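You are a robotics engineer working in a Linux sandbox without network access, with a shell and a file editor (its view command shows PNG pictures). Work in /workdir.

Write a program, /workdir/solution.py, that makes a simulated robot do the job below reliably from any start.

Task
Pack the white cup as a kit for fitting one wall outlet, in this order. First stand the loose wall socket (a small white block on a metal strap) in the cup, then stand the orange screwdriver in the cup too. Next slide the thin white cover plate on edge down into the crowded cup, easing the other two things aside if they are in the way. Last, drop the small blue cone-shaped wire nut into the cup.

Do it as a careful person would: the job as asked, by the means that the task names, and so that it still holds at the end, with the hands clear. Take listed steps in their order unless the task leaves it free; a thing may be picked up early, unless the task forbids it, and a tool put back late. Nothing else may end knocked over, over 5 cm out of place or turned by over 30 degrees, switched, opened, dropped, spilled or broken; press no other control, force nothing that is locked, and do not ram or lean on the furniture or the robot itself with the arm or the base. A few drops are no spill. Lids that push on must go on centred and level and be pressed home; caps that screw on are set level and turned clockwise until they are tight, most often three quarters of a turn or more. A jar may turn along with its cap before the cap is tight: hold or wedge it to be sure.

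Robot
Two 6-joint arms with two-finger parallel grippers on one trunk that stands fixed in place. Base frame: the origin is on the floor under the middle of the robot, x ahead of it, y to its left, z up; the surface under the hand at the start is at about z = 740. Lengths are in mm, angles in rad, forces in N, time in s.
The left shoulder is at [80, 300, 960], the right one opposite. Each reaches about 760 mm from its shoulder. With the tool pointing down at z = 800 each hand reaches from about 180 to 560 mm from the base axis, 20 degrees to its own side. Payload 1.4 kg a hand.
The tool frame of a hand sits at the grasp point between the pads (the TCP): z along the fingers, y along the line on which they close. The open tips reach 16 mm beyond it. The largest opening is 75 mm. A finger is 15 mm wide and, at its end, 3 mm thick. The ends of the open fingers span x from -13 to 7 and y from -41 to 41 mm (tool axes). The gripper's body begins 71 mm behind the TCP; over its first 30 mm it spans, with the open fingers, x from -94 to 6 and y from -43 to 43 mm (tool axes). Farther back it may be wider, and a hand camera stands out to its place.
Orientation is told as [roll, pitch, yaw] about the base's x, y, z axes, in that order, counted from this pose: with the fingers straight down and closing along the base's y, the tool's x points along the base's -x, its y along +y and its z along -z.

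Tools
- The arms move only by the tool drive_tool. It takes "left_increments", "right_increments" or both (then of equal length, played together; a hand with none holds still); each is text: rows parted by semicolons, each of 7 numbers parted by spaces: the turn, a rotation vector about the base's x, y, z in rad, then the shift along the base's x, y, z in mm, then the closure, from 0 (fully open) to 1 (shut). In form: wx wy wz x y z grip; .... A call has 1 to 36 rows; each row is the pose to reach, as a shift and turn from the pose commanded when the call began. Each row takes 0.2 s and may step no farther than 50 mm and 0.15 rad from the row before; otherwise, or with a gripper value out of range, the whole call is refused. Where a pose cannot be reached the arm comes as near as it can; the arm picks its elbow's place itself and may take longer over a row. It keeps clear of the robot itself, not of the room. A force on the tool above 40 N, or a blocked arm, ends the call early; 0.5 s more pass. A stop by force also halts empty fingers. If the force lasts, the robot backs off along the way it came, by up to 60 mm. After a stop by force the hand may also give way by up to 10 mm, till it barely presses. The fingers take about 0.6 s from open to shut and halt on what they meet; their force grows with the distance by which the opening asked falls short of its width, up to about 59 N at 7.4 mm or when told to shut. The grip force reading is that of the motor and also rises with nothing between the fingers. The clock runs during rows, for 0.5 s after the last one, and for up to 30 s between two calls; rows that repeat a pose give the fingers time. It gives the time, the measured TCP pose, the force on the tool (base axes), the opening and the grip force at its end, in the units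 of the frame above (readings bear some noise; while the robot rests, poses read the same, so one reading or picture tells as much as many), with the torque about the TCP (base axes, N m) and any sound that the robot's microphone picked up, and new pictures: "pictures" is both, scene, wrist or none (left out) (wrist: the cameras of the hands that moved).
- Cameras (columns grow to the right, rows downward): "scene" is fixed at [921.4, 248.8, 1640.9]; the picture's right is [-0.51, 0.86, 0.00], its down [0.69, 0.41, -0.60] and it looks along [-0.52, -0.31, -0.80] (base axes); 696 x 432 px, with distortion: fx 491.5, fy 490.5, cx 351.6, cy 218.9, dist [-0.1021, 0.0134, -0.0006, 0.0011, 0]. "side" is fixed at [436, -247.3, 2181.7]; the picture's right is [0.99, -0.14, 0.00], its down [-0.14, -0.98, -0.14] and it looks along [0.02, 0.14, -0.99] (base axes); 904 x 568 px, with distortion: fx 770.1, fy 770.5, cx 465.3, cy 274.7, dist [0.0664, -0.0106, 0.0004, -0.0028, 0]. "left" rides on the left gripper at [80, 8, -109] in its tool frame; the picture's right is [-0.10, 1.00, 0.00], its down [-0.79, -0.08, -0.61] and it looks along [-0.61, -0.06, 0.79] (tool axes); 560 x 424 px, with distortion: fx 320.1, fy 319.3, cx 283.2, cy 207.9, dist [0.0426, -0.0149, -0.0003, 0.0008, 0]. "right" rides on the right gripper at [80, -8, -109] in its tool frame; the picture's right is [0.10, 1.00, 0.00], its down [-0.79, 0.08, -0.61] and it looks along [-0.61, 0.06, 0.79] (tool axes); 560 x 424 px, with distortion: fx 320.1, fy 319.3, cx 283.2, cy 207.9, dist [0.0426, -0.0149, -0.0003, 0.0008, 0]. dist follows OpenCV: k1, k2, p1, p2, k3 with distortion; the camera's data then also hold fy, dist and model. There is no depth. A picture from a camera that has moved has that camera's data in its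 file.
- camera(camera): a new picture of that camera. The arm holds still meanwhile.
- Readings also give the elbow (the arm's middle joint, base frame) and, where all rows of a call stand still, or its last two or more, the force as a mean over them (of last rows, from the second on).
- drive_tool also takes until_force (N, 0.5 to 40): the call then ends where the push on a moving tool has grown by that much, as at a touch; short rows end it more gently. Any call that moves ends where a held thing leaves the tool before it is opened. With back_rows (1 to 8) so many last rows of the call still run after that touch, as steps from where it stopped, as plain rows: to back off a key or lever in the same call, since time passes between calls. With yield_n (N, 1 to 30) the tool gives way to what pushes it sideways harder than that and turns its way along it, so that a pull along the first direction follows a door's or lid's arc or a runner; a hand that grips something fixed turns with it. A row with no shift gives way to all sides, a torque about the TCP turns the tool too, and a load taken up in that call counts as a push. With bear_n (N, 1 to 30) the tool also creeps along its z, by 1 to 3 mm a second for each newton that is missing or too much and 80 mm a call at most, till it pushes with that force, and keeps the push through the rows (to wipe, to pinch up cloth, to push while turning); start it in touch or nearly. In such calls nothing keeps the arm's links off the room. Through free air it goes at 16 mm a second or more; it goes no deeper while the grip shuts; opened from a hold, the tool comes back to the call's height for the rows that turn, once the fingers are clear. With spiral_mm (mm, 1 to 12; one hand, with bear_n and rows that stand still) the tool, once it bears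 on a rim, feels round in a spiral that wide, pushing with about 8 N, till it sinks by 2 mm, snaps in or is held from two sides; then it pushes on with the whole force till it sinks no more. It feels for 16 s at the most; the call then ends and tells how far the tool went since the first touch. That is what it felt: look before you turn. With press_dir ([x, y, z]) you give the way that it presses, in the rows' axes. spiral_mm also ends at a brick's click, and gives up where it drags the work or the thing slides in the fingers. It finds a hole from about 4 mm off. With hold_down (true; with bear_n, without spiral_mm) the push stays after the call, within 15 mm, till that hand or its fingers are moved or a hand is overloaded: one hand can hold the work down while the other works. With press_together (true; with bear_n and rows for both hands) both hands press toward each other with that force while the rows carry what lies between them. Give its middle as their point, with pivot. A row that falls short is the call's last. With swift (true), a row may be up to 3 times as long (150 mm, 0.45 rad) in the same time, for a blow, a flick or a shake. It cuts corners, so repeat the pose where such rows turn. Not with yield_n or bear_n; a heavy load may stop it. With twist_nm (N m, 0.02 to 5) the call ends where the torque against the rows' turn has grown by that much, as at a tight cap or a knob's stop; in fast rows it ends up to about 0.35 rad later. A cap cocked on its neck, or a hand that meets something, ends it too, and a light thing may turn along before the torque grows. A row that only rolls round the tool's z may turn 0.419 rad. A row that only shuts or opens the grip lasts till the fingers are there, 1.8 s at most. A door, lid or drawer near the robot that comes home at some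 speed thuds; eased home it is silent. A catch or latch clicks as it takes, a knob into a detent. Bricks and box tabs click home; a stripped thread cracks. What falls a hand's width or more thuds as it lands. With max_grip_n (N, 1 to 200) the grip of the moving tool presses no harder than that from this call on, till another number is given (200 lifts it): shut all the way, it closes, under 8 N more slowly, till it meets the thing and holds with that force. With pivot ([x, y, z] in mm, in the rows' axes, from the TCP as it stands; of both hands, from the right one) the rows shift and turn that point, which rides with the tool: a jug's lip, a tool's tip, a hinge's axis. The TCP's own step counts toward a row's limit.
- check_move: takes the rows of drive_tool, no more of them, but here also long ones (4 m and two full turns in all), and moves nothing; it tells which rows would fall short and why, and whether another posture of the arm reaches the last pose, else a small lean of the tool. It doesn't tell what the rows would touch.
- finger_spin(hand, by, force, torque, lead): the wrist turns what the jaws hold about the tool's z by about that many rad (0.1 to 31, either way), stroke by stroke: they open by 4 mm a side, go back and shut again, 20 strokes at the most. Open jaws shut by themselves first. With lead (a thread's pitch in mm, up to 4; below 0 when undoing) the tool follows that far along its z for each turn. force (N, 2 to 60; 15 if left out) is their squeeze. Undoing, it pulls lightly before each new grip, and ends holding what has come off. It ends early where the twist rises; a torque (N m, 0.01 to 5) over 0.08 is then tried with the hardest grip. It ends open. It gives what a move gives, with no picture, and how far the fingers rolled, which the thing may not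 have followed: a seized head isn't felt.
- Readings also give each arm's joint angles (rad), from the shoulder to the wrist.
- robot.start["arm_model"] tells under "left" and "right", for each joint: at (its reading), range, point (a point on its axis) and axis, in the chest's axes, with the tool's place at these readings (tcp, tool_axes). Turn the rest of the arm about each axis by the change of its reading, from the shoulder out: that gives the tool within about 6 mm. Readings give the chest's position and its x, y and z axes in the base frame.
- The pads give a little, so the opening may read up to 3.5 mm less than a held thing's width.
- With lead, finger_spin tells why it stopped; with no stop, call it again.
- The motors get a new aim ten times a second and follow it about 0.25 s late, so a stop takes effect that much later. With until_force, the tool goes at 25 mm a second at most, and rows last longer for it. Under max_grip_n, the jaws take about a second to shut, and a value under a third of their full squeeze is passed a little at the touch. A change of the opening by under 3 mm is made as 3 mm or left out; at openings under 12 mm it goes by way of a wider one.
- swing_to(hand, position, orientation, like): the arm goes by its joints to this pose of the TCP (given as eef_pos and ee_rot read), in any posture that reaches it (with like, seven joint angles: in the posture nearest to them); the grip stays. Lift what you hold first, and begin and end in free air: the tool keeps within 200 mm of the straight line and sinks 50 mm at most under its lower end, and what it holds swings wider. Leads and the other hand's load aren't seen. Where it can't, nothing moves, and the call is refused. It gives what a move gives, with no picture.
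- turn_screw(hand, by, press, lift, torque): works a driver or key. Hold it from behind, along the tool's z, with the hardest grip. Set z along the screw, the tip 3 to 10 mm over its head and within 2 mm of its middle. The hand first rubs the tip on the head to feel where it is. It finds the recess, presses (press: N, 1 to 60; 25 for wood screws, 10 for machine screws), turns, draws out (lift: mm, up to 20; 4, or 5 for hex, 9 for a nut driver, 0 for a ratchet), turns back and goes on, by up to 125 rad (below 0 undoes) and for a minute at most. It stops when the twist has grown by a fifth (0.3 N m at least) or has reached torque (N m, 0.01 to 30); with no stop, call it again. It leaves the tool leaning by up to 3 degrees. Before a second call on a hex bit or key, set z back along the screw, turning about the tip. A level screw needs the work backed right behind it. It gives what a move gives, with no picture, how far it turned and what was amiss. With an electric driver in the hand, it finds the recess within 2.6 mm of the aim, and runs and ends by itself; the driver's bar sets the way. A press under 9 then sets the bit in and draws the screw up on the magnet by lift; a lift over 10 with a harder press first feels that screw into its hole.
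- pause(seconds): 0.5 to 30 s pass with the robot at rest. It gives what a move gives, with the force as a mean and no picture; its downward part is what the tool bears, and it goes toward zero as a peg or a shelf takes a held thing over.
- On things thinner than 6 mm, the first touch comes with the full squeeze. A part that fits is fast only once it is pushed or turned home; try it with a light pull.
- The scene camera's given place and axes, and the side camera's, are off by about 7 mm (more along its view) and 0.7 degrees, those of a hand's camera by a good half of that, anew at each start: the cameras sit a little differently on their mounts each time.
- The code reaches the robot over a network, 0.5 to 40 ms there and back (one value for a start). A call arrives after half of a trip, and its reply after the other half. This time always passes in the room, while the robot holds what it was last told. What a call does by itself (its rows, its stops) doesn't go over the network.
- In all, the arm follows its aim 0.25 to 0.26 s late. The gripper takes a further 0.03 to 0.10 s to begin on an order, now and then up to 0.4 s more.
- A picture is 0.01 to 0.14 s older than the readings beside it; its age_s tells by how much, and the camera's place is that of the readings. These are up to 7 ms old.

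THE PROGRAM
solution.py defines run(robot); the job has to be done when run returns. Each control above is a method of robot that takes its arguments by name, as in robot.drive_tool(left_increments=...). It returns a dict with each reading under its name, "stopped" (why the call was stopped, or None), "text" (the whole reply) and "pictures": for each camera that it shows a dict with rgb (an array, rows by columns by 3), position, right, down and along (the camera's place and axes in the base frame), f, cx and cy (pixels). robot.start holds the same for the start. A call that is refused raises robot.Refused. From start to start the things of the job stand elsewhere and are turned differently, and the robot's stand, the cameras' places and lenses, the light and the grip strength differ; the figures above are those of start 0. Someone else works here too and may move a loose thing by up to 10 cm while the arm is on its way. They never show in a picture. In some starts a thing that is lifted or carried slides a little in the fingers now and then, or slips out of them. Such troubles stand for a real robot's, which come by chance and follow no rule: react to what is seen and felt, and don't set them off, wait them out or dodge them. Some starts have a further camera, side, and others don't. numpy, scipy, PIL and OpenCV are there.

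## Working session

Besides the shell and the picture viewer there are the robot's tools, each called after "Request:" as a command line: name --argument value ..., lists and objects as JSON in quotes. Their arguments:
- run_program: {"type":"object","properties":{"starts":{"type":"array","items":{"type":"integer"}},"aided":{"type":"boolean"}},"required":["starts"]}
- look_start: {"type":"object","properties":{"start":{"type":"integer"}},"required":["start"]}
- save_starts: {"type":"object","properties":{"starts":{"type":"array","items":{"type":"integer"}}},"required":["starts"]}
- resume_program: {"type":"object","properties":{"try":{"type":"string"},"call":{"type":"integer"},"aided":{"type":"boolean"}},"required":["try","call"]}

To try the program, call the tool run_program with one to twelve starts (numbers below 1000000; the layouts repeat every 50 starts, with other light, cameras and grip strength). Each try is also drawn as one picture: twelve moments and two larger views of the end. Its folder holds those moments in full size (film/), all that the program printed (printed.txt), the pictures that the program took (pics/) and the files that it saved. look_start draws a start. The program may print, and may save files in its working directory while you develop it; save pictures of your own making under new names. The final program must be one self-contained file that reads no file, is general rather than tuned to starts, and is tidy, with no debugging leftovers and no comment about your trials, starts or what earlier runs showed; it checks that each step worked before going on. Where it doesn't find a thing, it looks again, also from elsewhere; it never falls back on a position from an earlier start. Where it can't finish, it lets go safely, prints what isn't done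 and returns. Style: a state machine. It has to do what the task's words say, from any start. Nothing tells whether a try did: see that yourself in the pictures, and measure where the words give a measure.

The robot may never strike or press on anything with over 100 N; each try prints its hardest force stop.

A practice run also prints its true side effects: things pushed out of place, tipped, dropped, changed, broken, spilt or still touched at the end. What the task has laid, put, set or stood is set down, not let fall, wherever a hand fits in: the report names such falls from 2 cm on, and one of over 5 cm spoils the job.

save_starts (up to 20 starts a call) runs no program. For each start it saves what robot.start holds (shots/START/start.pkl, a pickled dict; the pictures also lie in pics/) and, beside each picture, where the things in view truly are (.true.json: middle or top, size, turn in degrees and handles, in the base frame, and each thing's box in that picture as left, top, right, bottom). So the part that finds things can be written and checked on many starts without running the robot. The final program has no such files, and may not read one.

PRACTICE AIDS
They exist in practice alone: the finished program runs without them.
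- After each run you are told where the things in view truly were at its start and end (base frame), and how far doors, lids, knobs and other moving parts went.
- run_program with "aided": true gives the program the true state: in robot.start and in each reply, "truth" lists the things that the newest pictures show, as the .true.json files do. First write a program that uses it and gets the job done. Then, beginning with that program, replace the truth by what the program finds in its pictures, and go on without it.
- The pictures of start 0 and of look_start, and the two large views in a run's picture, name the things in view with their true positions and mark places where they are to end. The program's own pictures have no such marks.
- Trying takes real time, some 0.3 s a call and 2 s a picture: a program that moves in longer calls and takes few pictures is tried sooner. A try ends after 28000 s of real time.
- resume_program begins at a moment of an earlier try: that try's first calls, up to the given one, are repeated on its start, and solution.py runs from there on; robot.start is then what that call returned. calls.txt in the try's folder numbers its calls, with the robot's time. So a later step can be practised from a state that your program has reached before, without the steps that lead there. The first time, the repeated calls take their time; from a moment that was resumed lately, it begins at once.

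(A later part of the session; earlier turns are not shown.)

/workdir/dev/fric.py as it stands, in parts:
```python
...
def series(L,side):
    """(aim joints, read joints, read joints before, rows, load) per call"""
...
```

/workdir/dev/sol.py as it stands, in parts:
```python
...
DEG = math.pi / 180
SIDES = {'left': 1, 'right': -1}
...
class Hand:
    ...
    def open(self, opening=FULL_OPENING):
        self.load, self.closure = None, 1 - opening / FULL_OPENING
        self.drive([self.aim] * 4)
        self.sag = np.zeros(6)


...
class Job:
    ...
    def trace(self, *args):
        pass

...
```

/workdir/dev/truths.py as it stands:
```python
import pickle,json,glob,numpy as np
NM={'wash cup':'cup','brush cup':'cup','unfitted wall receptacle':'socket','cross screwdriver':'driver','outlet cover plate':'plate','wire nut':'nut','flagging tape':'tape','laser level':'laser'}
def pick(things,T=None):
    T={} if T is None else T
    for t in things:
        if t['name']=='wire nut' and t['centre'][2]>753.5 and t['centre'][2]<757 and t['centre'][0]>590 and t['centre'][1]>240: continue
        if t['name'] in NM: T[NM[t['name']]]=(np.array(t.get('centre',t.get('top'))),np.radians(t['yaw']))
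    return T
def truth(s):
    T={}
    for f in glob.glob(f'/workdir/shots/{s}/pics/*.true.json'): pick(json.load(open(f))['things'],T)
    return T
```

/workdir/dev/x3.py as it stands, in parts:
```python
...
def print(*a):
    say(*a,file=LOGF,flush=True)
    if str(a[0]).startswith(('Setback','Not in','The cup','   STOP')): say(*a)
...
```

```bash
cd /workdir && cat dev/src/06_plan.py; sed -n 120,211p dev/src/01_geometry.py
```

```text
# ------------------------------------------------------------------------------------ planning

MIN_MARGIN = 0.04       # least distance of a joint from its limit
LOW_CLUTTER = 34.0      # how high unseen things on the table are taken to stand
LEEWAY = 3.0            # how much larger than they are the obstacles are drawn
LIFT = UP * 60
BACK = Pose([0, 0, -70])

GRIPPER_BODY = np.vstack([lattice((-94, -69, -44, -19, 6), (-43, -15, 15, 43), (-71, -101)),
                          lattice((-76, -44, -12), (-30, 30), (-130, -165)),
                          lattice((-140, -108), (-30, 0, 30), (-135, -195)),
                          lattice((67, 93), (-21, 21), (-105, -135)),
                          lattice((10, 38), (0,), (-118,))])
FINGER = np.array([[7, 0, 16], [-4, 0, 16], [7, 3, 14], [-4, 3, 14], [7.5, 4, 0], [-13, 3, 2],
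                   [8, 6, -14], [-28, 5, -15], [8, 14, -35], [-46, 8, -35], [8, 23, -56],
                   [-30, 23, -56], [-60, 23, -56], [-90, 23, -56], [-90, 0, -56], [-66, 0, -45]])


def finger_points(opening):
    return np.vstack([FINGER * [1, s, 1] + [0, s * opening / 2, 0] for s in (1, -1)])


class Block:
    """An upright obstacle whose footprint is a rectangle with a border."""

    def __init__(self, pose, length, width, border, top, sureness=1):
        self.pose, self.half, self.border, self.top = pose, np.array([length, width]), border, top
        self.sureness = sureness    # a gap to something whose place is well known counts for more

    def gap(self, points):
        local = np.abs((points - self.pose.p) @ self.pose.R[:, :2]) - self.half
        level = np.linalg.norm(np.maximum(local, 0), axis=-1) + np.minimum(local.max(-1), 0)
        return np.maximum(level - self.border, points[..., 2] - self.top).min() * self.sureness


CHEST = Block(Pose([0, 0, 0]), 168, 420, 0, 935, sureness=3)


def thing_block(form, pose):
    length, width, top = SHAPES[form].half
    if length == width:
        return Block(pose, 0, 0, length, TABLE + top)
    return Block(pose, length, width, 0, TABLE + top)


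def gap(blocks, points):
    return min(block.gap(points) for block in blocks)


def hand_gap(blocks, pose, opening, load=None):
    """How far a gripper and its load are from the obstacles and, near enough, from the table."""
    points = np.vstack([GRIPPER_BODY, finger_points(opening)] + ([load.corners()] if load else []))
    points = pose @ points
    return min(gap(blocks, points), points[:, 2].min() - TABLE - LOW_CLUTTER)


def joint_path(side, stops):
    """Poses along even sweeps of the joints from each stop to the next."""
    joints = [inverse(side, stop)[0] for stop in stops]
    path = []
    for a, b in zip(joints, joints[1:]):
        count = max(2, math.ceil(max(np.abs(b - a) / [0.05, 0.06, 0.08, 0.11, 0.11, 0.12])))
        path += [forward(side, a + (b - a) * k / count)[0] for k in (*range(1, count + 1), count)]
    return path


def perch(side, point):
    """A high, half-folded pose that faces a point."""
    yaw = outward(side, point)
    return Pose(shoulder(side) + heading(yaw) * 400 + UP * 135, tool_axes(yaw, 40 * DEG))


def route(hand, goal, blocks):
    """The plainest path to a goal that keeps clear of the obstacles, or else the clearest."""
    start, side = hand.pose, hand.side

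    def clearance(pose):
        return hand_gap(blocks, pose, hand.opening, hand.load)

    def raised(pose):
        back = -heading(outward(side, pose.p))
        return [[]] + [[pose + shift] for shift in (UP * 60, UP * 40 + back * 70, UP * 130,
                                                    UP * 130 + back * 90)
                       if hand.margin(pose + shift) > 0]

    ways = [first + last for first in raised(start) for last in raised(goal)]
    ways.sort(key=len)
    ways += [way[:1] + [perch(side, start.p), perch(side, goal.p)] + way[1:] for way in ways]
    wanted = min(25.0, clearance(start) - 3, clearance(goal) - 3)
    best = None
    for way in ways:
        path = joint_path(side, [start] + way + [goal])
        least = min(clearance(pose) for pose in path)
        if least >= wanted:
            return path
        if best is None or least > best[0]:
            best = least, path
    return best[1]


def viewpoints(hand, points, blocks, distance, slopes, azimuths=None):
    """Tool poses from which a hand's camera sees these points, the best first."""
    camera = hand.shade(Camera(hand.picture, hand.mount), Pose())
    target, side, now = points.mean(0), hand.side, hand.joints
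    if azimuths is None:
        azimuths = outward(side, target) + np.array([0, -25, 25, -50, 50]) * DEG
    ranked = []
    for (rank, azimuth), slope, pitch, yaw, scale in itertools.product(
            enumerate(azimuths), slopes, range(-40, 70, 10), (-28, 0, 28), (1.0, 1.15, 1.35)):
        if not 35 <= slope + pitch <= 95:
            continue
        eye = target + distance * scale * (UP * math.sin(slope * DEG)
                                           - heading(azimuth) * math.cos(slope * DEG))
        axes = tool_axes(azimuth + yaw * DEG, pitch * DEG)
        pose = Pose(eye - axes @ hand.mount.p, axes)
        local = pose.inverse() @ points
        share = camera.shows(local).mean()
        if share > 0.5:
            joints, margin = inverse(side, pose)
            if margin > 0.06:
                off_middle = norm(camera.project(local.mean(0)) - camera.middle + [0, 70]) / 300
                ranked.append((3 * share - scale - 0.3 * off_middle - 0.25 * norm(joints - now)
                               - 0.06 * rank, pose))
    for _, pose in sorted(ranked, key=lambda item: -item[0]):
        if hand.margin(pose) > MIN_MARGIN and hand_gap(blocks, pose, hand.opening, hand.load) > 25:
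            yield pose


def resting_pose(side):
    """Folded up over the table's edge, where the arm hides nothing from the fixed cameras."""
    yaw = 15 * DEG * SIDES[side]
    return Pose(shoulder(side) + heading(yaw) * 250 + UP * 85, tool_axes(yaw, 25 * DEG))


class Grip:
    """How a thing is taken from the table.

    Places are the fingertips' along its x, and tips is their height. Slants are the degrees from x
    to the fingers, and turns are those of the whole grasp about an upright pivot on x. A thing that
    has fallen over is rolled onward by so many degrees before it is let go.
    """

    def __init__(self, form, places, slants, tips, opening, width, force, slack=4.5,
                 turns=(0,), pivot=0, roll=0):
        self.form, self.opening, self.force, self.roll = form, opening, force, roll * DEG
        self.widths = width - slack, width + slack      # what the shut fingers may read
        self.bulk = np.vstack([GRIPPER_BODY, finger_points(opening), finger_points(width)])
        self.grasps = []    # the tool's poses in the thing's axes, the best first
        for along, slant, yaw in itertools.product(places, np.array(slants) * DEG, turns):
            depth = 16 * math.sin(slant) + max(13 * math.cos(slant), -7 * math.cos(slant))
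            height = TABLE + tips + depth - SHAPES[form].height
            grasp = Pose([along - 16 * math.cos(slant), 0, height],
                         about_y(slant - math.pi / 2) @ np.diag([1.0, -1.0, -1.0]))
            self.grasps.append(grasp.turned_about(heading(0) * pivot, about_z(yaw * DEG)))
        self.grasps.sort(key=lambda grasp: round(abs(grasp.R[0, 1]), 2))    # square ones first

    def holds(self, hand):
        return self.widths[0] < hand.opening < self.widths[1]

    def narrowed(self, worth):
        """This grip with just the grasps that are worth 1 or more, or else with the best one."""
        grip = copy.copy(self)
        grip.grasps = [g for g in self.grasps if worth(g) >= 1] or [max(self.grasps, key=worth)]
        return grip

    def release(self, spot, grasp):
        """The thing's pose when it is let go on a spot."""
        if not self.roll:
            return spot
        pose = spot @ Pose(R=about_x(self.roll))
        return pose + UP * (TABLE - (pose @ grasp @ self.bulk)[:, 2].min())


NUT_SLANTS = [125, 115, 105, 95, 85, 75, 133, 65, 55]
PACKING_GRIPS = {grip.form: grip for grip in (
    Grip('socket', [-45.5], [62, 65, 58, 68, 71], tips=6, opening=45, width=17.5, force=30),
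    Grip('screwdriver', [-59], [76, 72, 80, 84], tips=2.5, opening=56, width=32, force=45),
    Grip('plate', [-48], [66, 70, 62, 74], tips=0, opening=75, width=69.5, force=30),
    Grip('nut', [0], NUT_SLANTS, tips=2, opening=40, width=17, force=20, slack=11),
    Grip('nut on its side', [0], NUT_SLANTS, tips=-1, opening=40, width=17, force=20, slack=12,
         turns=range(0, 180, 15)))}
SHIFTING_GRIPS = {grip.form: grip for grip in (
    Grip('socket', [0], [90, 100, 80, 110, 70, 120, 130], tips=3, opening=60, width=33, force=35),
    Grip('socket on its side', [-24], [90, 80, 100, 70, 60],
         tips=12, opening=42, width=23, force=35, turns=(0, 180), roll=58),
    Grip('socket face down', [-24], [90, 80, 100, 70, 60],
         tips=9, opening=50, width=34, force=35, roll=74),
    Grip('screwdriver', [-7], [90, 100, 80, 110, 120],
         tips=2.5, opening=48, width=25, force=45, turns=(0, 180), pivot=-7),
    Grip('plate', [0, 42, -42], [90, 100, 80, 110, 120], tips=0, opening=75, width=69.5, force=30),
    PACKING_GRIPS['nut'], PACKING_GRIPS['nut on its side'])}


def straddle(tool, finger, out, up):
    """A grasp rolled about one fingertip so that the other is raised, then shifted out and up."""
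    across = finger * tool.R[:, 1]
    tip = tool @ [0, finger * FULL_OPENING / 2, 16]
    return tool.turned_about(tip, turn(np.cross(UP, across) * 9 * DEG)) + (across * out + UP * up)


def straddle_ease(side, tool, finger, grip, blocks):
    pose = straddle(tool, finger, 6, 0)
    return min(inverse(side, pose)[1] / 0.12, gap(blocks, pose @ grip.bulk) / 15)


def ways_round(form, pose):
    """The poses in which a resting thing looks the same."""
    if form == 'nut':
        return [Pose(pose.p, about_z(yaw * DEG)) for yaw in range(0, 360, 15)]
    return [pose] if SHAPES[form].repeat > math.pi else [pose, pose @ HALF_TURN]


def ease(side, tool, grip, blocks):
    """How easily a hand gets down to a grasp: 1 with room to spare, 0 at the limit."""
    worth = min(1.0, inverse(side, tool)[1] / 0.14)
    if worth > 0:
        worth = min(worth, (gap(blocks, tool @ grip.bulk) + LEEWAY) / 25,
                    inverse(side, tool + LIFT)[1] / 0.14)
    if worth > 0 and grip.form == 'plate':
        worth = min(worth, max(straddle_ease(side, tool, finger, grip, blocks)
                               for finger in (1, -1)))
    return worth


class Pick:
    """A hand, a grip, and the tool's pose in the axes of the thing turned one way round."""

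    def __init__(self, side, grip, thing, grasp, worth):
        self.side, self.grip, self.thing, self.grasp, self.worth = side, grip, thing, grasp, worth


def picks(sides, grip, pose, blocks):
    """The ways to pick a thing up, the best first."""
    found = []
    for side, thing, (rank, grasp) in itertools.product(sides, ways_round(grip.form, pose),
                                                        enumerate(grip.grasps)):
        tool = thing @ grasp
        worth = ease(side, tool, grip, blocks)
        if worth > 0:
            worth -= 0.15 * rank / len(grip.grasps) + 0.02 * abs(inverse(side, tool)[0][5])
            found.append(Pick(side, grip, thing, grasp, worth))
    return sorted(found, key=lambda pick: -pick.worth)


def footprint(form, pose):
    length, width, _ = SHAPES[form].half
    return pose @ lattice(np.linspace(-length, length, 7), (-width, 0, width), (0,)) * [1, 1, 0]


def room(form, spot, blocks, near_edge):
    """How well a spot on the table takes a thing: 1 with room to spare, 0 at the limit."""
    points = footprint(form, spot)
    return min(gap(blocks, points) / 35, (points[:, 0].min() - near_edge + 6) / 8)


def plan_shift(grip, final, pose, blocks, near_edge):
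    """A pick, and a free spot to put the thing down on from which the final grip can take it."""
    form, best = final.form, (0.0, None, None)
    holds = picks(SIDES, grip, pose, blocks)[:10]
    places = lattice(near_edge + np.arange(45, 180, 25), np.arange(-20, 460, 30),
                     (SHAPES[form].height,))
    for place in sorted(places, key=lambda place: norm(place - pose.p)):
        far = norm(place - pose.p) / 2000
        if not holds or min(1 - far, holds[0].worth) <= best[0]:
            break
        for yaw in np.arange(75, 286, 15) * DEG:
            spot = Pose(place, about_z(outward('left', place) + yaw))
            worth = min(ease('left', spot @ final.grasps[0], final, blocks),
                        room(form, spot, blocks, near_edge)) - far
            for hold, end in itertools.product(holds if worth > best[0] else (),
                                               ways_round(form, spot)):
                end = grip.release(end, hold.grasp)
                both = min(worth, hold.worth, ease(hold.side, end @ hold.grasp, grip, blocks),
                           CHEST.gap(end @ hold.grasp @ BACK @ grip.bulk) / 22)
                if both > best[0]:
                    best = both, hold, end
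    return best


def plan_put_down(hand, blocks, near_edge):
    """The nearest free spot on which a hand can put its load down."""
    load, height = hand.load, SHAPES[hand.load.name].height
    places = lattice(near_edge + np.arange(45, 180, 25), np.arange(-300, 460, 30), (height,))
    for place in sorted(places, key=lambda place: norm(place - hand.pose.p)):
        for yaw, flip in itertools.product(np.arange(0, 360, 20) * DEG, (0, math.pi)):
            spot = Pose(place, about_z(yaw) @ about_x(flip))
            tool = spot @ load.pose.inverse()
            if (tool.R[2, 2] < 0 and room(load.name, spot, blocks, near_edge) > 0.7
                    and ease(hand.side, tool, SHIFTING_GRIPS['plate'], blocks) > 0.5):
                return spot
    return None


def meeting(load, grasp):
    """A pose between the arms where the left hand can take a load over from the right hand."""
    def reach(thing):
        return min(inverse('right', thing @ load.pose.inverse())[1],
                   *(inverse('left', thing @ grasp @ Pose([0, 0, -back]))[1] for back in (0, 70)))

    return max((Pose([x, 0, 1010], about_z(yaw * DEG) @ about_y(tip * DEG) @ about_x(math.pi / 2))
                for x in (380, 400, 420) for tip in range(0, 181, 15) for yaw in (-15, 0, 15)),
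               key=reach)
    twist = start.twist_to(end)
    count = max(1, math.ceil(max(norm(twist[:3]) / step, norm(twist[3:]) / angle)))
    return [start.twisted(twist * k / count) for k in range(1, count + 1)]


def carry_twist(origin, point):
    """The matrix that restates a twist about origin as one about point."""
    matrix = np.eye(6)
    matrix[:3, 3:] = -skew(point - origin)
    return matrix


HALF_TURN = Pose(R=about_z(math.pi))
FINGERS_DOWN = np.diag([-1.0, 1.0, -1.0])


def tool_axes(yaw, pitch=0.0):
    """Fingers that close level, pitched from straight down toward the heading yaw."""
    return about_z(yaw) @ about_y(-pitch) @ FINGERS_DOWN


# ---------------------------------------------------------------------------------- kinematics

JOINT_RANGE = np.array([[-2.583, 3.019], [-1.536, 2.059], [0.035, 3.054],
                        [-1.536, 1.536], [0.035, 3.107], [-2.059, 2.059]])
UPPER_ARM = 264.0
FOREARM = math.hypot(245, 60)
FOREARM_BEND = math.atan2(60, 245)
SQUARE_POSTURE = np.array([0, 0, math.pi / 2, 0, math.pi / 2, 0])
SQUARE_AXES = np.array([[0.0, 0, 1], [0, 1, 0], [-1, 0, 0]])


def shoulder(side):
    return np.array([60.0, 300.0 * SIDES[side], 919.0])


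def outward(side, point):
    """The heading from an arm's first joint to a point."""
    return bearing(point - shoulder(side))


def forward(side, joints):
    """The tool's pose at these joint angles, with each joint's place and axis."""
    s = SIDES[side]
    points = np.array([[60, 0, 919], [80, 0, 960], [80, 0, 1224], [325, 0, 1284], [399, 0, 1284],
                       [434.3, 0, 1284], [565.3, 0, 1240]]) + [0, 300 * s, 0]
    axes = np.array([[0, 0, -s], [0, 1, 0], [0, 1, 0], [0, 1, 0], [0, 0, -s], [-s, 0, 0]], float)
    tool = SQUARE_AXES
    for i, change in enumerate(joints - SQUARE_POSTURE):
        rotation = turn(axes[i] * change)
        points[i + 1:] = (points[i + 1:] - points[i]) @ rotation.T + points[i]
        axes[i + 1:] = axes[i + 1:] @ rotation.T
        tool = rotation @ tool
    return Pose(points[6], tool), points[:6], axes


def inverse(side, pose):
    """Joint angles for a pose, and their least distance from a limit (below 0: out of reach).

    The straight arm counts as a limit too, since the arm sways when it comes near to that.
    """
    s = SIDES[side]
    wrist = pose @ [-44, 0, -166.3] - shoulder(side)
    azimuth = bearing(wrist)
    local = about_z(-azimuth) @ pose.R
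    pitch = math.atan2(-local[2, 2], local[0, 2])
    yaw = math.asin(max(-1.0, min(1.0, local[1, 2])))
    out = math.hypot(wrist[0], wrist[1]) - 20 - 74 * math.cos(pitch)
    up = wrist[2] - 41 + 74 * math.sin(pitch)
    cosine = (out * out + up * up - UPPER_ARM ** 2 - FOREARM ** 2) / (2 * UPPER_ARM * FOREARM)
    elbow = math.acos(max(-1.0, min(1.0, cosine)))
    lift = math.atan2(up, out) + math.atan2(FOREARM * math.sin(elbow),
                                            UPPER_ARM + FOREARM * math.cos(elbow))
    bend = math.remainder(pitch + lift - elbow - FOREARM_BEND, 2 * math.pi)
    rest = (about_y(pitch) @ about_z(yaw) @ SQUARE_AXES).T @ local
    joints = np.array([-s * azimuth, math.pi / 2 - lift, elbow + FOREARM_BEND, bend,
                       math.pi / 2 - s * yaw, -s * bearing(rest[:, 0])])
    return joints, min(1 - cosine, (joints - JOINT_RANGE[:, 0]).min(),
                       (JOINT_RANGE[:, 1] - joints).min())


def jacobian(tool, points, axes):
    return np.vstack([np.cross(axes, tool.p - points).T, axes.T])


def droop(tool, points, axes):
    """How far each joint gives under the arm's weight, up to a common factor."""
    weights = [((points[1] + points[2]) / 2, 1.2), ((points[2] + points[3]) / 2, 1.0),
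               (points[4], 0.45), (points[5], 0.35), (tool @ [-20, 0, -70], 0.7)]
    torques = [sum(np.cross(at - points[j], -UP * mass) for at, mass in weights[j - 1:]) @ axes[j]
               for j in range(1, 6)]
    return np.r_[0, torques] * [0, 1, 1, 4, 4, 4] * 0.00981 * DEG
```

```bash
cd /workdir && ls runs/048_start4040 && sed -n 20,40p runs/048_start4040/calls.txt | cut -c1-300; python3 dev/seq.py 048_start4040 22 38 socket; cat dev/fric.py | head -60
```

```text
calls.txt
film
film.png
log.pkl
pics
printed.txt
snaps.pkl
solution.py
trace.txt
20 50.2 s drive_tool
21 50.9 s drive_tool
22 51.6 s drive_tool
23 52.4 s drive_tool
24 53.2 s drive_tool
25 53.3 s camera
26 55.5 s drive_tool
27 56.4 s drive_tool
28 57.1 s drive_tool
29 58.0 s drive_tool
30 58.8 s drive_tool
31 60.1 s drive_tool
32 62.7 s drive_tool
33 64.4 s drive_tool
34 68.1 s drive_tool
35 72.5 s drive_tool
36 73.2 s swing_to
37 77.6 s drive_tool
38 78.7 s drive_tool
39 79.5 s drive_tool
40 80.8 s drive_tool
22 51.6s driL cup [649 -63 744] op 60 tcp [-228  158   50] f [-8  1  3] | soc [-209  162    8] y52 t0
23 52.4s driL cup [649 -63 744] op 60 tcp [-221  157   39] f [-6  2  0] | soc [-207  163    8] y51 t0
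24 53.2s driL cup [649 -63 744] op 60 tcp [-214  159   46] f [-10   1   0] | soc [-206  162    8] y52 t0
25 0.0s cam cup [649 -63 744] | soc [-206  162    8] y52 t0
26 55.5s driL cup [649 -63 744] op 60 tcp [-230  155   -4] f [-1  0  1] | soc [-206  162    8] y52 t0
27 56.4s driL cup [649 -63 744] op 60 tcp [-203  167   25] f [-3  0  3] | soc [-206  162    8] y52 t0
28 57.1s driL cup [649 -63 744] op 60 tcp [-212  161   13] f [0 1 2] | soc [-206  162    8] y52 t0
29 58.0s driL cup [649 -63 744] op 60 tcp [-206  166   31] f [-3  0  2] | soc [-206  162    8] y52 t0
30 58.8s driL cup [649 -63 744] op 60 tcp [-211  163   27] f [0 0 8] | soc [-206  162    8] y52 t0
31 60.1s driL cup [649 -63 744] op 60 tcp [-215  162   14] f [0 0 8] | soc [-206  162    8] y52 t0
32 62.7s driL cup [649 -63 744] op 32 tcp [-223  161   14] f [0 0 7] | soc [-207  157    9] y52 t0
33 64.4s driL cup [649 -63 744] op 32 tcp [-236  156   47] f [ 4  0 -3] | soc [-223  152   50] y52 t1
34 68.1s driL cup [649 -63 744] op 32 tcp [-282  158   77] f [-7  2 -1] | soc [-364  113   24] y-28 t13
35 72.5s driL cup [649 -63 744] op 32 tcp [-508  183  257] f [3 0 3] | soc [-502  196  266] y106 t21
36 73.2s swi cup [649 -63 744] | soc [-507  193  260] y107 t20
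37 77.6s driL cup [649 -63 744] op 32 tcp [-288  158   69] f [-1  1  1] | soc [-283  139   66] y-28 t2
38 78.7s driL cup [649 -63 744] op 32 tcp [-284  157   24] f [-2  1  2] | soc [-279  139   20] y-28 t2
exec(open('/workdir/dev/rl.py').read())
import glob,os
np.set_printoptions(precision=2,suppress=True,linewidth=220)
def series(L,side):
    """(aim joints, read joints, read joints before, rows, load) per call"""
    aim=rdp(L[0][2],side);prev=inverse(side,aim)[0];out=[]
    for i,(k,kw,r) in enumerate(L[1:],1):
        if k=='swing_to' and kw['hand']==side:
            a,p,y=kw['orientation'];aim=Pose(kw['position'],about_z(y)@about_y(p)@about_x(a)@FINGERS_DOWN);prev=inverse(side,rdp(r,side))[0]
        if k=='drive_tool' and side+'_increments' in kw:
            rows=[np.array(x.split(),float) for x in kw[side+'_increments'].split(';')]
            aims=[inverse(side,aim.twisted(np.r_[v[3:6],v[:3]]))[0] for v in rows];a0=inverse(side,aim)[0]
            aim=aim.twisted(np.r_[rows[-1][3:6],rows[-1][:3]]);q=inverse(side,rdp(r,side))[0]
            if r['stopped'] or 'out of reach' in r['text']: aim=rdp(r,side)
            else: out.append((i,np.array([a0]+aims),q,prev,r[side+'_eef_pos'][2]))
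            prev=q
    return out
if __name__=='__main__':
  for d in sorted(glob.glob('/workdir/runs/0[234]*_start*')):
    n=os.path.basename(d)
    if not os.path.exists(d+'/log.pkl') or n[:3] not in ('035','037','038','041'): continue
    L=pickle.load(open(d+'/log.pkl','rb'));S=series(L,'left');F=[];G=[];E=[]
    for j in range(6):
        X=[];Y=[]
        for i,A,q,prev,z in S:
            d_=A[-1,j]-A[max(0,len(A)-4),j]
            if z>800 and abs(d_)>1.2*DEG and abs(q[j]-prev[j])>.5*DEG: X.append([1,np.sign(d_)]);Y.append((A[-1,j]-q[j])/DEG)
        X=np.array(X);Y=np.array(Y);u=np.median(Y[X[:,1]>0]);w=np.median(Y[X[:,1]<0]);F.append((u-w)/2);G.append((u+w)/2);E.append(np.std(Y-X@[G[-1],F[-1]]))
    print(n.ljust(14),'fric',np.array(F),'sag',np.array(G),'sd',np.array(E))
```

```bash
cd /workdir && cat > /tmp/q.py <<'E'
import sys
sys.argv=sys.argv
exec(open('/workdir/dev/fric.py').read().split("if __name__")[0])
n,a,b=sys.argv[1],int(sys.argv[2]),int(sys.argv[3])
L=pickle.load(open('/workdir/runs/'+n+'/log.pkl','rb'))
for i,A,q,prev,z in series(L,'left'):
    if a<=i<=b:
        r=L[i][2]
        print(i,len(A)-1,'aim',A[-1]/DEG,'got',q/DEG,'pos',np.array(r['left_eef_pos']),'rot',np.array(r['left_ee_rot']), 'J',np.array(r['left_joint angles'])/DEG)
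E
python3 /tmp/q.py 048_start4040 8 42; cat runs/048_start4040/trace.txt | head -40
```

```text
10 9 aim [13.32 35.61 76.25 62.96 92.18  2.66] got [13.63 36.86 75.05 63.2  91.55  2.62] pos [451.8 198.3 892.4] rot [-0.03 -0.08 -0.19] J [13.58 36.9   0.   75.   63.2  88.41  2.58]
12 10 aim [ 12.39  77.72  19.11  82.66  96.02 -22.41] got [ 12.6   75.93  25.54  80.11  95.73 -22.  ] pos [529.1 194.9 794.4] rot [-0.1  -0.01 -0.6 ] J [ 12.61  75.92   0.    25.5   80.1   84.28 -22.  ]
14 5 aim [ 12.18  77.06  19.11  87.49  95.87 -22.44] got [ 12.39  75.73  22.34  86.12  95.73 -22.15] pos [517.7 199.4 812.6] rot [-0.12  0.03 -0.6 ] J [ 12.38  75.8    0.    22.29  86.17  84.28 -22.12]
15 25 aim [-15.24 -13.63 112.61  60.63  91.48   3.24] got [-15.   -13.49 114.35  60.64  91.71   2.95] pos [298.4 356.4 987.8] rot [-0.05 -0.32  0.32] J [-15.01 -13.52   0.   114.42  60.62  88.18   2.92]
16 18 aim [10.68 42.37 74.39 62.26 83.76 53.23] got [10.73 41.49 75.13 62.47 84.15 52.92] pos [467.5 204.5 858.2] rot [ 0.05 -0.09  0.73] J [10.71 41.48  0.   75.11 62.51 95.91 52.88]
18 12 aim [ 13.64  76.5   19.18  81.11  94.76 -21.44] got [ 13.44  77.5   18.87  81.99  94.37 -20.92] pos [540.9 188.2 807.5] rot [-0.06 -0.05 -0.6 ] J [ 13.41  77.92   0.    17.99  82.39  85.6  -20.91]
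20 2 aim [ 13.64  72.83  30.34  71.94  94.76 -21.44] got [ 13.46  72.36  29.32  71.95  94.35 -20.91] pos [556.3 184.4 805.1] rot [-0.03 -0.13 -0.6 ] J [ 13.52  72.48   0.    28.99  72.19  85.6  -20.91]
21 1 aim [ 13.68  74.55  31.01  72.36  95.02 -21.78] got [ 13.59  70.43  31.04  70.37  94.16 -21.47] pos [561.  183.  814.1] rot [-0.01 -0.16 -0.62] J [ 13.58  70.47   0.    31.    70.42  85.89 -21.43]
22 1 aim [ 13.37  74.9   30.05  73.94  95.36 -21.41] got [ 13.38  72.98  30.97  74.54  94.16 -21.49] pos [537.7 190.5 794.4] rot [-0.06 -0.05 -0.61] J [ 13.41  72.99   0.    30.88  74.6   85.77 -21.49]
23 1 aim [ 13.7   74.9   29.23  72.6   95.36 -21.24] got [ 13.51  75.51  28.31  73.87  94.78 -21.41] pos [543.4 186.1 783.3] rot [-0.06 -0.07 -0.61] J [ 13.52  75.69   0.    27.79  74.08  85.2  -21.43]
24 1 aim [ 13.69  72.81  30.48  71.04  95.04 -21.13] got [ 13.51  73.28  30.97  71.29  94.77 -21.45] pos [549.6 184.6 790.3] rot [-0.05 -0.1  -0.61] J [ 13.52  73.11   0.    31.51  70.99  85.2  -21.43]
26 4 aim [ 13.1   84.71  19.18  76.03  95.23 -22.05] got [ 13.29  86.42  16.65  78.85  95.16 -21.69] pos [534.  189.3 739.9] rot [-0.1  -0.   -0.61] J [ 13.29  86.12   0.    17.3   78.5   84.91 -21.72]
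27 1 aim [ 13.01  82.65  19.17  74.73  94.93 -22.25] got [ 13.01  82.88  16.34  75.05  95.07 -22.19] pos [564.1 185.4 768.7] rot [-0.04 -0.13 -0.62] J [ 13.12  82.91   0.    16.21  75.11  85.03 -22.12]
28 1 aim [ 13.36  84.43  19.13  75.93  94.7  -21.84] got [ 13.32  84.44  16.15  76.52  94.93 -21.99] pos [552.9 185.5 756.7] rot [-0.06 -0.08 -0.62] J [ 13.29  84.68   0.    15.7   76.72  85.08 -21.89]
29 1 aim [ 13.03  83.03  19.09  76.47  94.6  -21.77] got [ 13.06  82.17  16.36  76.36  94.96 -21.94] pos [560.7 185.9 775.2] rot [-0.05 -0.12 -0.61] J [ 13.12  82.22   0.    16.27  76.38  85.08 -22.  ]
30 1 aim [ 13.36  85.07  19.1   77.12  94.47 -21.75] got [ 13.44  83.25  15.19  77.88  94.02 -21.99] pos [555.3 186.5 771.3] rot [-0.04 -0.09 -0.62] J [ 13.52  83.88   0.    13.81  78.72  86.   -22.  ]
31 4 aim [ 13.08  86.15  19.12  75.65  94.73 -21.75] got [ 13.14  83.96  16.89  76.78  94.85 -22.01] pos [551.  187.8 758. ] rot [-0.06 -0.07 -0.61] J [ 13.12  84.4    0.    16.1   77.12  85.2  -21.89]
32 6 aim [ 13.08  86.15  19.12  75.65  94.73 -21.75] got [ 13.1   84.56  15.95  78.98  94.41 -21.96] pos [543.9 191.1 757.9] rot [-0.07 -0.04 -0.61] J [ 13.12  85.2    0.    14.73  79.58  85.6  -22.  ]
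33 6 aim [ 13.36  78.37  19.13  82.5   94.73 -21.75] got [ 13.22  80.24  17.75  84.02  94.38 -22.03] pos [530.  193.5 790.6] rot [-0.08  0.   -0.61] J [ 13.18  80.5    0.    17.3   84.22  85.6  -22.12]
35 19 aim [-14.72 -13.93 112.58  59.89  90.07   4.5 ] got [-13.93 -12.69 111.24  60.19  89.78   4.85] pos [ 312.6  359.5 1000.6] rot [-0.03 -0.37  0.33] J [-13.98 -12.72   0.   111.33  60.1   90.13   4.81]
37 19 aim [  14.28   49.18   72.52   65.86   95.56 -101.78] got [  13.97   47.98   74.44   65.08   95.34 -101.63] pos [486.  222.3 813.4] rot [-0.11 -0.12 -2.  ] J [  13.92   47.9     0.     74.6    64.97   84.68 -101.59]
38 3 aim [  14.28   53.47   76.32   57.97   95.56 -101.78] got [  14.23   52.86   76.53   57.86   95.27 -101.67] pos [489.4 219.6 767.6] rot [-0.11 -0.12 -2.01] J [  14.21   52.88    0.     76.49   57.81   84.68 -101.59]
39 1 aim [  13.96   52.06   76.61   58.53   95.9  -101.77] got [  14.     52.82   76.71   58.28   95.81 -101.63] pos [486.6 220.5 767.1] rot [-0.11 -0.13 -2.  ] J [  13.98   52.83    0.     76.78   58.21   84.22 -101.59]
40 4 aim [  14.24   55.23   77.28   55.62   95.63 -101.77] got [  14.16   54.02   77.08   56.36   95.75 -101.71] pos [488.1 219.  756.4] rot [-0.11 -0.12 -2.01] J [  14.21   53.97    0.     77.12   56.38   84.28 -101.59]
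41 1 aim [  14.14   54.18   76.57   56.34   95.87 -101.69] got [  14.02   53.95   76.78   56.37   95.94 -101.71] pos [490.2 219.  757.9] rot [-0.1  -0.13 -2.01] J [  14.09   53.97    0.     76.78   56.38   84.11 -101.7 ]
42 4 aim [  14.14   54.18   76.57   56.34   95.87 -101.69] got [  14.09   54.04   76.68   56.34   95.84 -101.62] pos [490.5 218.7 757.6] rot [-0.1  -0.12 -2.01] J [  14.09   53.97    0.     76.78   56.32   84.22 -101.59]
  0     0s begin socket
  0     0s survey socket
  4     7s find_cup socket
      #6 see cup 0.81/0.85  pre [ -2.6  16.8 -25.8] err [ 3.3 -1.6]
      #8 see cup 0.70/1.00  pre [-2.3  6.6  7.9] err [ 3.1 -0.1]
  8    19s locate socket
      #11 see socket 0.79/1.00  pre [ 5.7  5.  -3.3] err [-2.6 -0.5]
      #11 see nut 0.58/1.00  pre [0.1 4.7 0. ] err [-4.9  1.2]
 11    25s choose socket
      #11 choose 0.96 ('left', array([3., 0., 8.]), 100) [475.8 190.  752.3]
 11    25s approach socket
      #13 MISS socket 140 ['0.35 socket', '0.35 socket']
Setback: the socket is not seen where it was
 13    28s recover socket
 15    37s locate socket
      #17 see socket 0.81/0.83  pre [ 2.  -1.8 -3.4] err [-3.7 -5.5]
 17    41s choose socket
      #17 choose 0.96 ('left', array([3., 0., 8.]), 100) [475.8 190.  752.3]
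 17    41s approach socket
      #19 MISS socket 140 ['0.42 socket', '0.38 socket']
 19    46s grasp socket
      #25 see socket 0.60/1.00  pre [17.2 -1.4 -0.6] err [10.7 -4.5]
      #31 at grasp off [15.  -6.8  0.4] z -3.1 [-0.4, 0.1, 7.7]
      #32 gripped 32.5 29.7
 33    64s shift socket
   STOP 34 stopped in row 13 (left hand): the arm was blocked; the commanded pose is now the measured one
Setback: the left arm was stopped: stopped in row 13 (left hand): the arm was blocked; the commanded pose is now the measured one
 34    68s recover socket
 36    73s shift socket
      #41 shifted off [ 0.6  3.8 -3.4] z 3.2 [4.9, -1.3, -0.8]
 43    85s choose socket
      #43 choose 1.38 ('left', array([-51.,   0.,  13.]), 71) None
 43    85s approach socket
      #45 see socket 0.78/0.75  pre [-15.8   6.8 -15.3] err [-25.1  -3.8]
 45    92s choose socket
      #45 choose 1.38 ('left', array([-51.,   0.,  13.]), 71) None
 45    92s approach socket
      #47 see socket 0.85/0.85  pre [46.3  1.4 14.7] err [23.3 -1.2]
 47    94s choose socket
      #47 choose 1.37 ('left', array([-51.,   0.,  13.]), 71) None
```

```bash
cd /workdir && cat dev/src/04_bench.py; cat dev/t_plan.py; sed -n 305,318p dev/src/07_job.py
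```

```text
# ------------------------------------------------------------------------- what is known so far

# An arm's errors: six joint offsets, a shift of the whole arm, and how much it droops.
ERROR_MEAN = np.r_[np.zeros(6), 2.0, 0.0, 3.5, 0.06]
ERROR_SPREAD = np.r_[np.array([0.6, 0.7, 0.6, 2.6, 1.8, 2.3]) * DEG, 3.0, 3.0, 3.0, 0.05]
LOOK_NOISE = np.diag([0.9, 0.9, 0.9, 0.3 * DEG, 0.3 * DEG, 0.3 * DEG]) ** 2
HOME_LEVERS = {side: jacobian(*forward(side, inverse(side, Pose([395, 300 * s, 885],
                                                                FINGERS_DOWN))[0]))[:3]
               for side, s in SIDES.items()}


class Bench:
    """A Kalman filter over both arms' errors and the places (x, y, yaw) of the resting things."""

    def __init__(self):
        self.slots = {side: np.arange(10) + 10 * k for k, side in enumerate(SIDES)}
        self.slots.update({name: np.arange(3) + 20 + 3 * k for k, name in enumerate(FORMS)})
        self.state = np.r_[ERROR_MEAN, ERROR_MEAN, np.zeros(3 * len(FORMS))]
        self.covariance = np.diag(np.r_[ERROR_SPREAD, ERROR_SPREAD, np.ones(3 * len(FORMS))] ** 2)
        self.known = set()
        self.forms = {name: name for name in FORMS}
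        self.clutter = {}

    def errors(self, side, joints):
        """What the joints' readings lack, and the shift of the whole arm."""
        error = self.state[self.slots[side]]
        return (error[:6] + error[9] * droop(*forward(side, joints)),
                error[6:9] - HOME_LEVERS[side] @ error[:6])

    def true_pose(self, side, read):
        joints = inverse(side, read)[0]
        offsets, shift = self.errors(side, joints)
        return forward(side, joints + offsets)[0] + shift

    def joints_for(self, side, pose):
        """The joint readings that put the tool truly at a pose, and their margin of reach."""
        offsets, shift = self.errors(side, inverse(side, pose)[0])
        joints, margin = inverse(side, pose - shift)
        joints = joints - offsets
        return joints, min(margin + 0.03, (joints - JOINT_RANGE[:, 0]).min(),
                           (JOINT_RANGE[:, 1] - joints).min()) if margin > 0 else margin

    def pose(self, name):
        x, y, yaw = self.state[self.slots[name]]
        return Pose([x, y, SHAPES[self.forms[name]].height], about_z(yaw))

    def put(self, name, pose, spread=20.0, form=None):
        """Take it that a thing lies about here, whatever was known of it."""
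        self.forms[name] = form or name
        slot = self.slots[name]
        self.state[slot] = *pose.p[:2], bearing(pose.R[:, 0])
        self.covariance[slot, :] = self.covariance[:, slot] = 0
        self.covariance[slot, slot] = np.array([spread, spread, spread / 50]) ** 2
        self.known.add(name)

    def loosen(self, name, spread):
        """Allow that a thing may have been nudged."""
        slot = self.slots[name]
        self.covariance[slot, slot] += np.array([spread, spread, spread / 50]) ** 2

    def observe(self, name, sighting, side, read):
        """Take in a hand camera's sighting. Tells whether it suits a thing at rest on the table."""
        before = self.state.copy(), self.covariance.copy(), set(self.known), dict(self.forms)
        if (name in self.known and sighting.form == self.forms[name]
                and self.update(name, sighting, side, read, 30)):
            return True
        self.put(name, sighting.pose, 40.0, sighting.form)
        if self.update(name, sighting, side, read, 45):
            return True
        self.state, self.covariance, self.known, self.forms = before
        return False

    def update(self, name, sighting, side, read, gate):
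        slot, seen, period = self.slots[name], sighting.pose, SHAPES[sighting.form].repeat
        if period:
            yaw = self.state[slot[2]]
            self.state[slot[2]] += period * round((bearing(seen.R[:, 0]) - yaw) / period)
        tool, points, axes = forward(side, inverse(side, read)[0])
        levers = jacobian(tool, points, axes)
        effect = np.c_[levers, np.eye(6, 3), levers @ droop(tool, points, axes)]
        effect[:3, :6] -= HOME_LEVERS[side]
        carry = carry_twist(tool.p, seen.p)
        design = np.zeros((6, len(self.state)))
        design[:, self.slots[side]] = -carry @ effect
        design[[0, 1, 5], slot] = 1
        surprise = self.pose(name).twist_to(seen)
        noise = 2 * sighting.covariance + carry @ LOOK_NOISE @ carry.T
        expected = design @ self.covariance @ design.T + noise
        misfit = surprise @ np.linalg.solve(expected, surprise)
        if misfit > gate:
            return False
        expected += noise * max(0.0, misfit / 10 - 1)
        gain = self.covariance @ design.T @ np.linalg.inv(expected)
        self.state += gain @ surprise
        self.covariance -= gain @ design @ self.covariance
        self.covariance = (self.covariance + self.covariance.T) / 2
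        return True
exec(open('/workdir/dev/rl.py').read())
from truths import truth
import time
N={'cup':'cup','socket':'socket','plate':'plate','screwdriver':'driver','nut':'nut'}
print(inverse('left',resting_pose('left')),hand_gap([CHEST],resting_pose('left'),75))
for s in map(int,sys.argv[1:]) if len(sys.argv)>1 else range(40):
    T=truth(s);P={n:Pose([*T[k][0][:2],SHAPES[n].height],about_z(T[k][1]+(math.pi/2 if n in('plate','socket') else 0))) for n,k in N.items()}
    j=Job.__new__(Job);j.bench=b=Bench();j.packed={};j.todo=list(ORDER)
    for n,p in P.items(): b.put(n,p)
    b.clutter['tape']=Pose(T['tape'][0])
    if 'laser' in T: b.clutter['laser level']=Pose(T['laser'][0],about_z(T['laser'][1]))
    j.near_edge=min(footprint(n,p)[:,0].min() for n,p in P.items() if n!='cup');j.facing=outward('left',P['cup'].p);j.side=max((1,-1),key=j.room_for_handle)
    out='%2d cup %d,%d side %+d'%(s,*P['cup'].p[:2],j.side);W=[0];j.trace=lambda t,w:W.__setitem__(0,w)
    for n in ORDER:
        try: j.choose();out+=' | %s %.2f %s%s'%(n[:3],W[0],j.pick.side[0],' ->%d,%d'%tuple(j.spot.p[:2]) if j.spot else '')
        except Trouble as e: out+=' | %s NONE'%n
        b.known.discard(n);j.todo.pop(0)
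        if n=='screwdriver': w=heading(j.side*HANDLE_BEARING);j.packed[n]=stood(n,-30*w,27.5*w)
    print(out,flush=True)
        if name == 'screwdriver':
            options += [(pick.worth + 0.3, pick, None)
                        for pick in picks(['right'], SHIFTING_GRIPS[form], pose, blocks)[:1]]
        if not any(worth > 0.95 for worth, _, _ in options):
            options.append(plan_shift(SHIFTING_GRIPS[form], grip, pose, blocks, self.near_edge))
        if grip.form == form and not any(worth > 0.3 for worth, _, _ in options):
            options.append(plan_shift(PACKING_GRIPS[form], grip, pose, blocks, self.near_edge))
        worth, self.pick, self.spot = max(options, key=lambda option: option[0])
        self.trace('choose', worth)
        if not self.pick:
            raise Trouble(f'no hand can get at the {name}')
        return self.approach

    def thing(self):
```

```bash
cd /workdir && cat > /tmp/elb.py <<'E'
exec(open('/workdir/dev/fric.py').read().split("if __name__")[0])
import re
for d in sorted(glob.glob('/workdir/runs/0[34]*_start*')):
    n=os.path.basename(d)
    if not os.path.exists(d+'/log.pkl') or not os.path.exists(d+'/trace.txt') or n[:3]<'033': continue
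    L=pickle.load(open(d+'/log.pkl','rb'))
    st=[(int(m.group(1)),m.group(2),m.group(3)) for m in re.finditer(r'^ *(\d+) +\d+s (\w+) (\w+)',open(d+'/trace.txt').read(),re.M)]
    low={}
    for i,(k,kw,r) in enumerate(L):
        if k=='drive_tool':
            for side in SIDES:
                if side+'_increments' in kw:
                    e=r[side+'_joint angles'][3]/DEG
                    s=[x for x in st if x[0]<i]
                    if e<40 and s:
                        key=(side[0],s[-1][1],s[-1][2]);low[key]=min(low.get(key,99),e)
    if low: print(n,' '.join('%s:%s/%s %.0f'%(*k,v) for k,v in low.items()))
E
python3 /tmp/elb.py; python3 dev/t_plan.py $(seq 0 49) > /tmp/plan_before.txt; cat /tmp/plan_before.txt
```

```text
035_start1001 l:approach/socket 36 l:grasp/socket 34
035_start1007 l:locate/plate 34
035_start1019 l:approach/socket 39 l:grasp/socket 34
037_start2000 l:find_cup/socket 40 l:approach/socket 20 l:inspect/screwdriver 39 l:inspect/plate 38 l:locate/nut 34 l:inspect/nut 38
037_start2027 l:find_cup/socket 36
038_start3008 l:approach/socket 39 l:grasp/socket 32
038_start3026 l:inspect/screwdriver 38 l:grasp/plate 39 l:inspect/plate 39 l:inspect/nut 36
038_start3029 r:survey/socket 37
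041_start40 l:approach/socket 23 l:grasp/socket 15 l:carry/socket 39 l:align/socket 39 l:stand_socket/socket 35 l:inspect/socket 38 l:inspect/screwdriver 34 l:inspect/plate 35 l:drop_nut/nut 37 l:inspect/nut 23 l:survey/nut 30
048_start40 l:approach/socket 21 l:grasp/socket 21 l:inspect/socket 35 l:inspect/screwdriver 29 l:inspect/plate 29 l:survey/plate 30 l:drop_nut/nut 38
048_start4000 l:inspect/socket 37 l:inspect/screwdriver 34 r:shift/plate 36 l:inspect/plate 33 l:inspect/nut 31
048_start4040 l:approach/socket 18 l:recover/socket 22 l:grasp/socket 14 l:inspect/socket 39 l:inspect/screwdriver 35 l:inspect/plate 35 l:inspect/nut 29 l:survey/nut 37
(array([-0.3, -0.3,  2. ,  1. ,  1.6,  0. ]), np.float64(0.5244873959156215)) 212.5407475752287
 0 cup 685,-1 side +1 | soc 0.98 l ->527,250 | scr 1.26 r | pla 0.98 r ->477,-20 | nut 1.40 l
 1 cup 617,90 side +1 | soc 0.92 l ->501,370 | scr 1.27 r | pla 1.00 l ->401,100 | nut 1.40 l
 2 cup 612,130 side +1 | soc 0.99 l ->460,310 | scr 1.29 r | pla 0.99 l ->385,70 | nut 1.40 l
 3 cup 559,162 side +1 | soc 0.97 l ->473,310 | scr 1.29 r | pla 0.99 l ->398,160 | nut 1.40 l
 4 cup 448,171 side -1 | soc 0.55 l ->416,400 | scr 1.28 r | pla 1.27 l | nut 1.40 l
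 5 cup 580,70 side +1 | soc 0.98 l ->469,190 | scr 1.27 r | pla 0.98 r ->369,40 | nut 1.40 l
 6 cup 536,234 side +1 | soc 0.98 l ->479,430 | scr 1.28 r | pla 0.99 l ->379,190 | nut 1.40 l
 7 cup 645,90 side +1 | soc 1.37 l | scr 1.20 r | pla 1.37 l | nut 1.39 l
 8 cup 591,68 side -1 | soc 1.29 l | scr 1.27 r | pla 1.36 l | nut 1.40 l
 9 cup 608,188 side -1 | soc 1.39 l | scr 1.28 r | pla 1.39 l | nut 1.40 l
10 cup 578,115 side -1 | soc 1.26 l | scr 1.28 r | pla 0.99 l ->394,40 | nut 1.40 l
11 cup 653,136 side +1 | soc 1.38 l | scr 1.27 r | pla 0.99 l ->369,70 | nut 1.38 l
12 cup 635,239 side +1 | soc 1.36 l | scr 1.28 r | pla 1.35 l | nut 1.40 l
13 cup 476,349 side +1 | soc 1.38 l | scr 1.27 r | pla 0.98 l ->338,220 | nut 1.28 l
14 cup 653,162 side +1 | soc 0.99 l ->402,340 | scr 1.27 r | pla 1.37 l | nut 1.40 l
15 cup 601,232 side +1 | soc 1.27 l | scr 1.26 r | pla 1.37 l | nut 1.40 l
16 cup 602,354 side -1 | soc 0.99 l ->427,430 | scr 1.27 r | pla 1.06 l | nut 1.39 l
17 cup 485,-8 side -1 | soc 0.99 l ->421,220 | scr 1.27 r | pla 0.99 l ->321,100 | nut 1.39 l
18 cup 538,46 side +1 | soc 0.99 l ->431,370 | scr 1.28 r | pla 0.98 r ->356,40 | nut 1.40 l
19 cup 670,54 side +1 | soc 1.37 l | scr 1.28 r | pla 0.97 r ->441,-20 | nut 1.40 l
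20 cup 625,133 side +1 | soc 0.96 l ->368,430 | scr 1.27 r | pla 0.98 l ->468,220 | nut 1.40 l
21 cup 578,-8 side +1 | soc 1.38 l | scr 1.28 r | pla 1.38 l | nut 1.39 l
22 cup 530,104 side -1 | soc 0.93 l ->354,250 | scr 1.29 r | pla 1.37 l | nut 1.25 l
23 cup 534,83 side +1 | soc 1.39 l | scr 1.28 r | pla 1.39 l | nut 1.40 l
24 cup 647,60 side +1 | soc 0.97 l ->547,220 | scr 1.27 r | pla 0.98 l ->447,40 | nut 1.40 l
25 cup 528,103 side +1 | soc 1.39 l | scr 1.28 r | pla 0.93 r ->356,70 | nut 1.38 l
26 cup 674,-34 side +1 | soc 0.99 l ->453,310 | scr 1.29 r | pla 0.97 r ->428,-20 | nut 1.40 l
27 cup 625,-124 side +1 | soc 0.99 l ->328,70 | scr 1.29 r | pla 0.97 r ->353,-20 | nut 1.40 l
28 cup 541,165 side +1 | soc 0.99 l ->410,370 | scr 1.28 r | pla 1.38 l | nut 1.39 l
29 cup 567,57 side -1 | soc 0.95 l ->399,340 | scr 1.28 r | pla 0.99 l ->374,40 | nut 1.40 l
30 cup 602,161 side +1 | soc 1.37 l | scr 1.28 r | pla 1.39 l | nut 1.40 l
31 cup 569,266 side +1 | soc 1.36 l | scr 1.28 r | pla 0.99 l ->366,190 | nut 1.40 l
32 cup 609,-64 side +1 | soc 0.95 l ->449,190 | scr 1.28 r | pla 0.99 r ->399,10 | nut 1.40 l
33 cup 672,43 side +1 | soc 1.16 l | scr 1.18 r | pla 0.97 l ->498,40 | nut 1.40 l
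34 cup 537,219 side +1 | soc 0.95 l ->462,430 | scr 1.27 r | pla 1.36 l | nut 1.40 l
35 cup 491,100 side +1 | soc 1.26 l | scr 1.27 r | pla 0.58 l ->440,250 | nut 1.39 l
36 cup 482,147 side +1 | soc 0.98 l ->458,430 | scr 1.29 r | pla 0.95 l ->333,100 | nut 1.40 l
37 cup 509,117 side +1 | soc 0.87 l ->416,220 | scr 1.26 r | pla 0.98 r ->366,10 | nut 1.40 l
38 cup 562,122 side +1 | soc 1.00 l ->417,220 | scr 1.27 r | pla 0.94 l ->342,160 | nut 1.40 l
39 cup 550,84 side +1 | soc 1.38 l | scr 1.27 r | pla 0.97 r ->334,-20 | nut 1.40 lTraceback (most recent call last):
  File "/workdir/dev/t_plan.py", line 7, in <module>
    T=truth(s);P={n:Pose([*T[k][0][:2],SHAPES[n].height],about_z(T[k][1]+(math.pi/2 if n in('plate','socket') else 0))) for n,k in N.items()}
                           ~^^^
KeyError: 'cup'
```

Request:
save_starts --starts '[40,41,42,43,44,45,46,47,48,49]'

```text
shots/40: start.pkl, pics/000_scene.true.json, pics/000_right.true.json, pics/000_left.true.json, pics/000_side.true.json
shots/41: start.pkl, pics/000_scene.true.json, pics/000_right.true.json, pics/000_left.true.json, pics/000_side.true.json
shots/42: start.pkl, pics/000_scene.true.json, pics/000_right.true.json, pics/000_left.true.json, pics/000_side.true.json
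shots/43: start.pkl, pics/000_scene.true.json, pics/000_right.true.json, pics/000_left.true.json, pics/000_side.true.json
shots/44: start.pkl, pics/000_scene.true.json, pics/000_right.true.json, pics/000_left.true.json, pics/000_side.true.json
shots/45: start.pkl, pics/000_scene.true.json, pics/000_right.true.json, pics/000_left.true.json, pics/000_side.true.json
shots/46: start.pkl, pics/000_scene.true.json, pics/000_right.true.json, pics/000_left.true.json, pics/000_side.true.json
shots/47: start.pkl, pics/000_scene.true.json, pics/000_right.true.json, pics/000_left.true.json, pics/000_side.true.json
shots/48: start.pkl, pics/000_scene.true.json, pics/000_right.true.json, pics/000_left.true.json, pics/000_side.true.json
shots/49: start.pkl, pics/000_scene.true.json, pics/000_right.true.json, pics/000_left.true.json, pics/000_side.true.json
```

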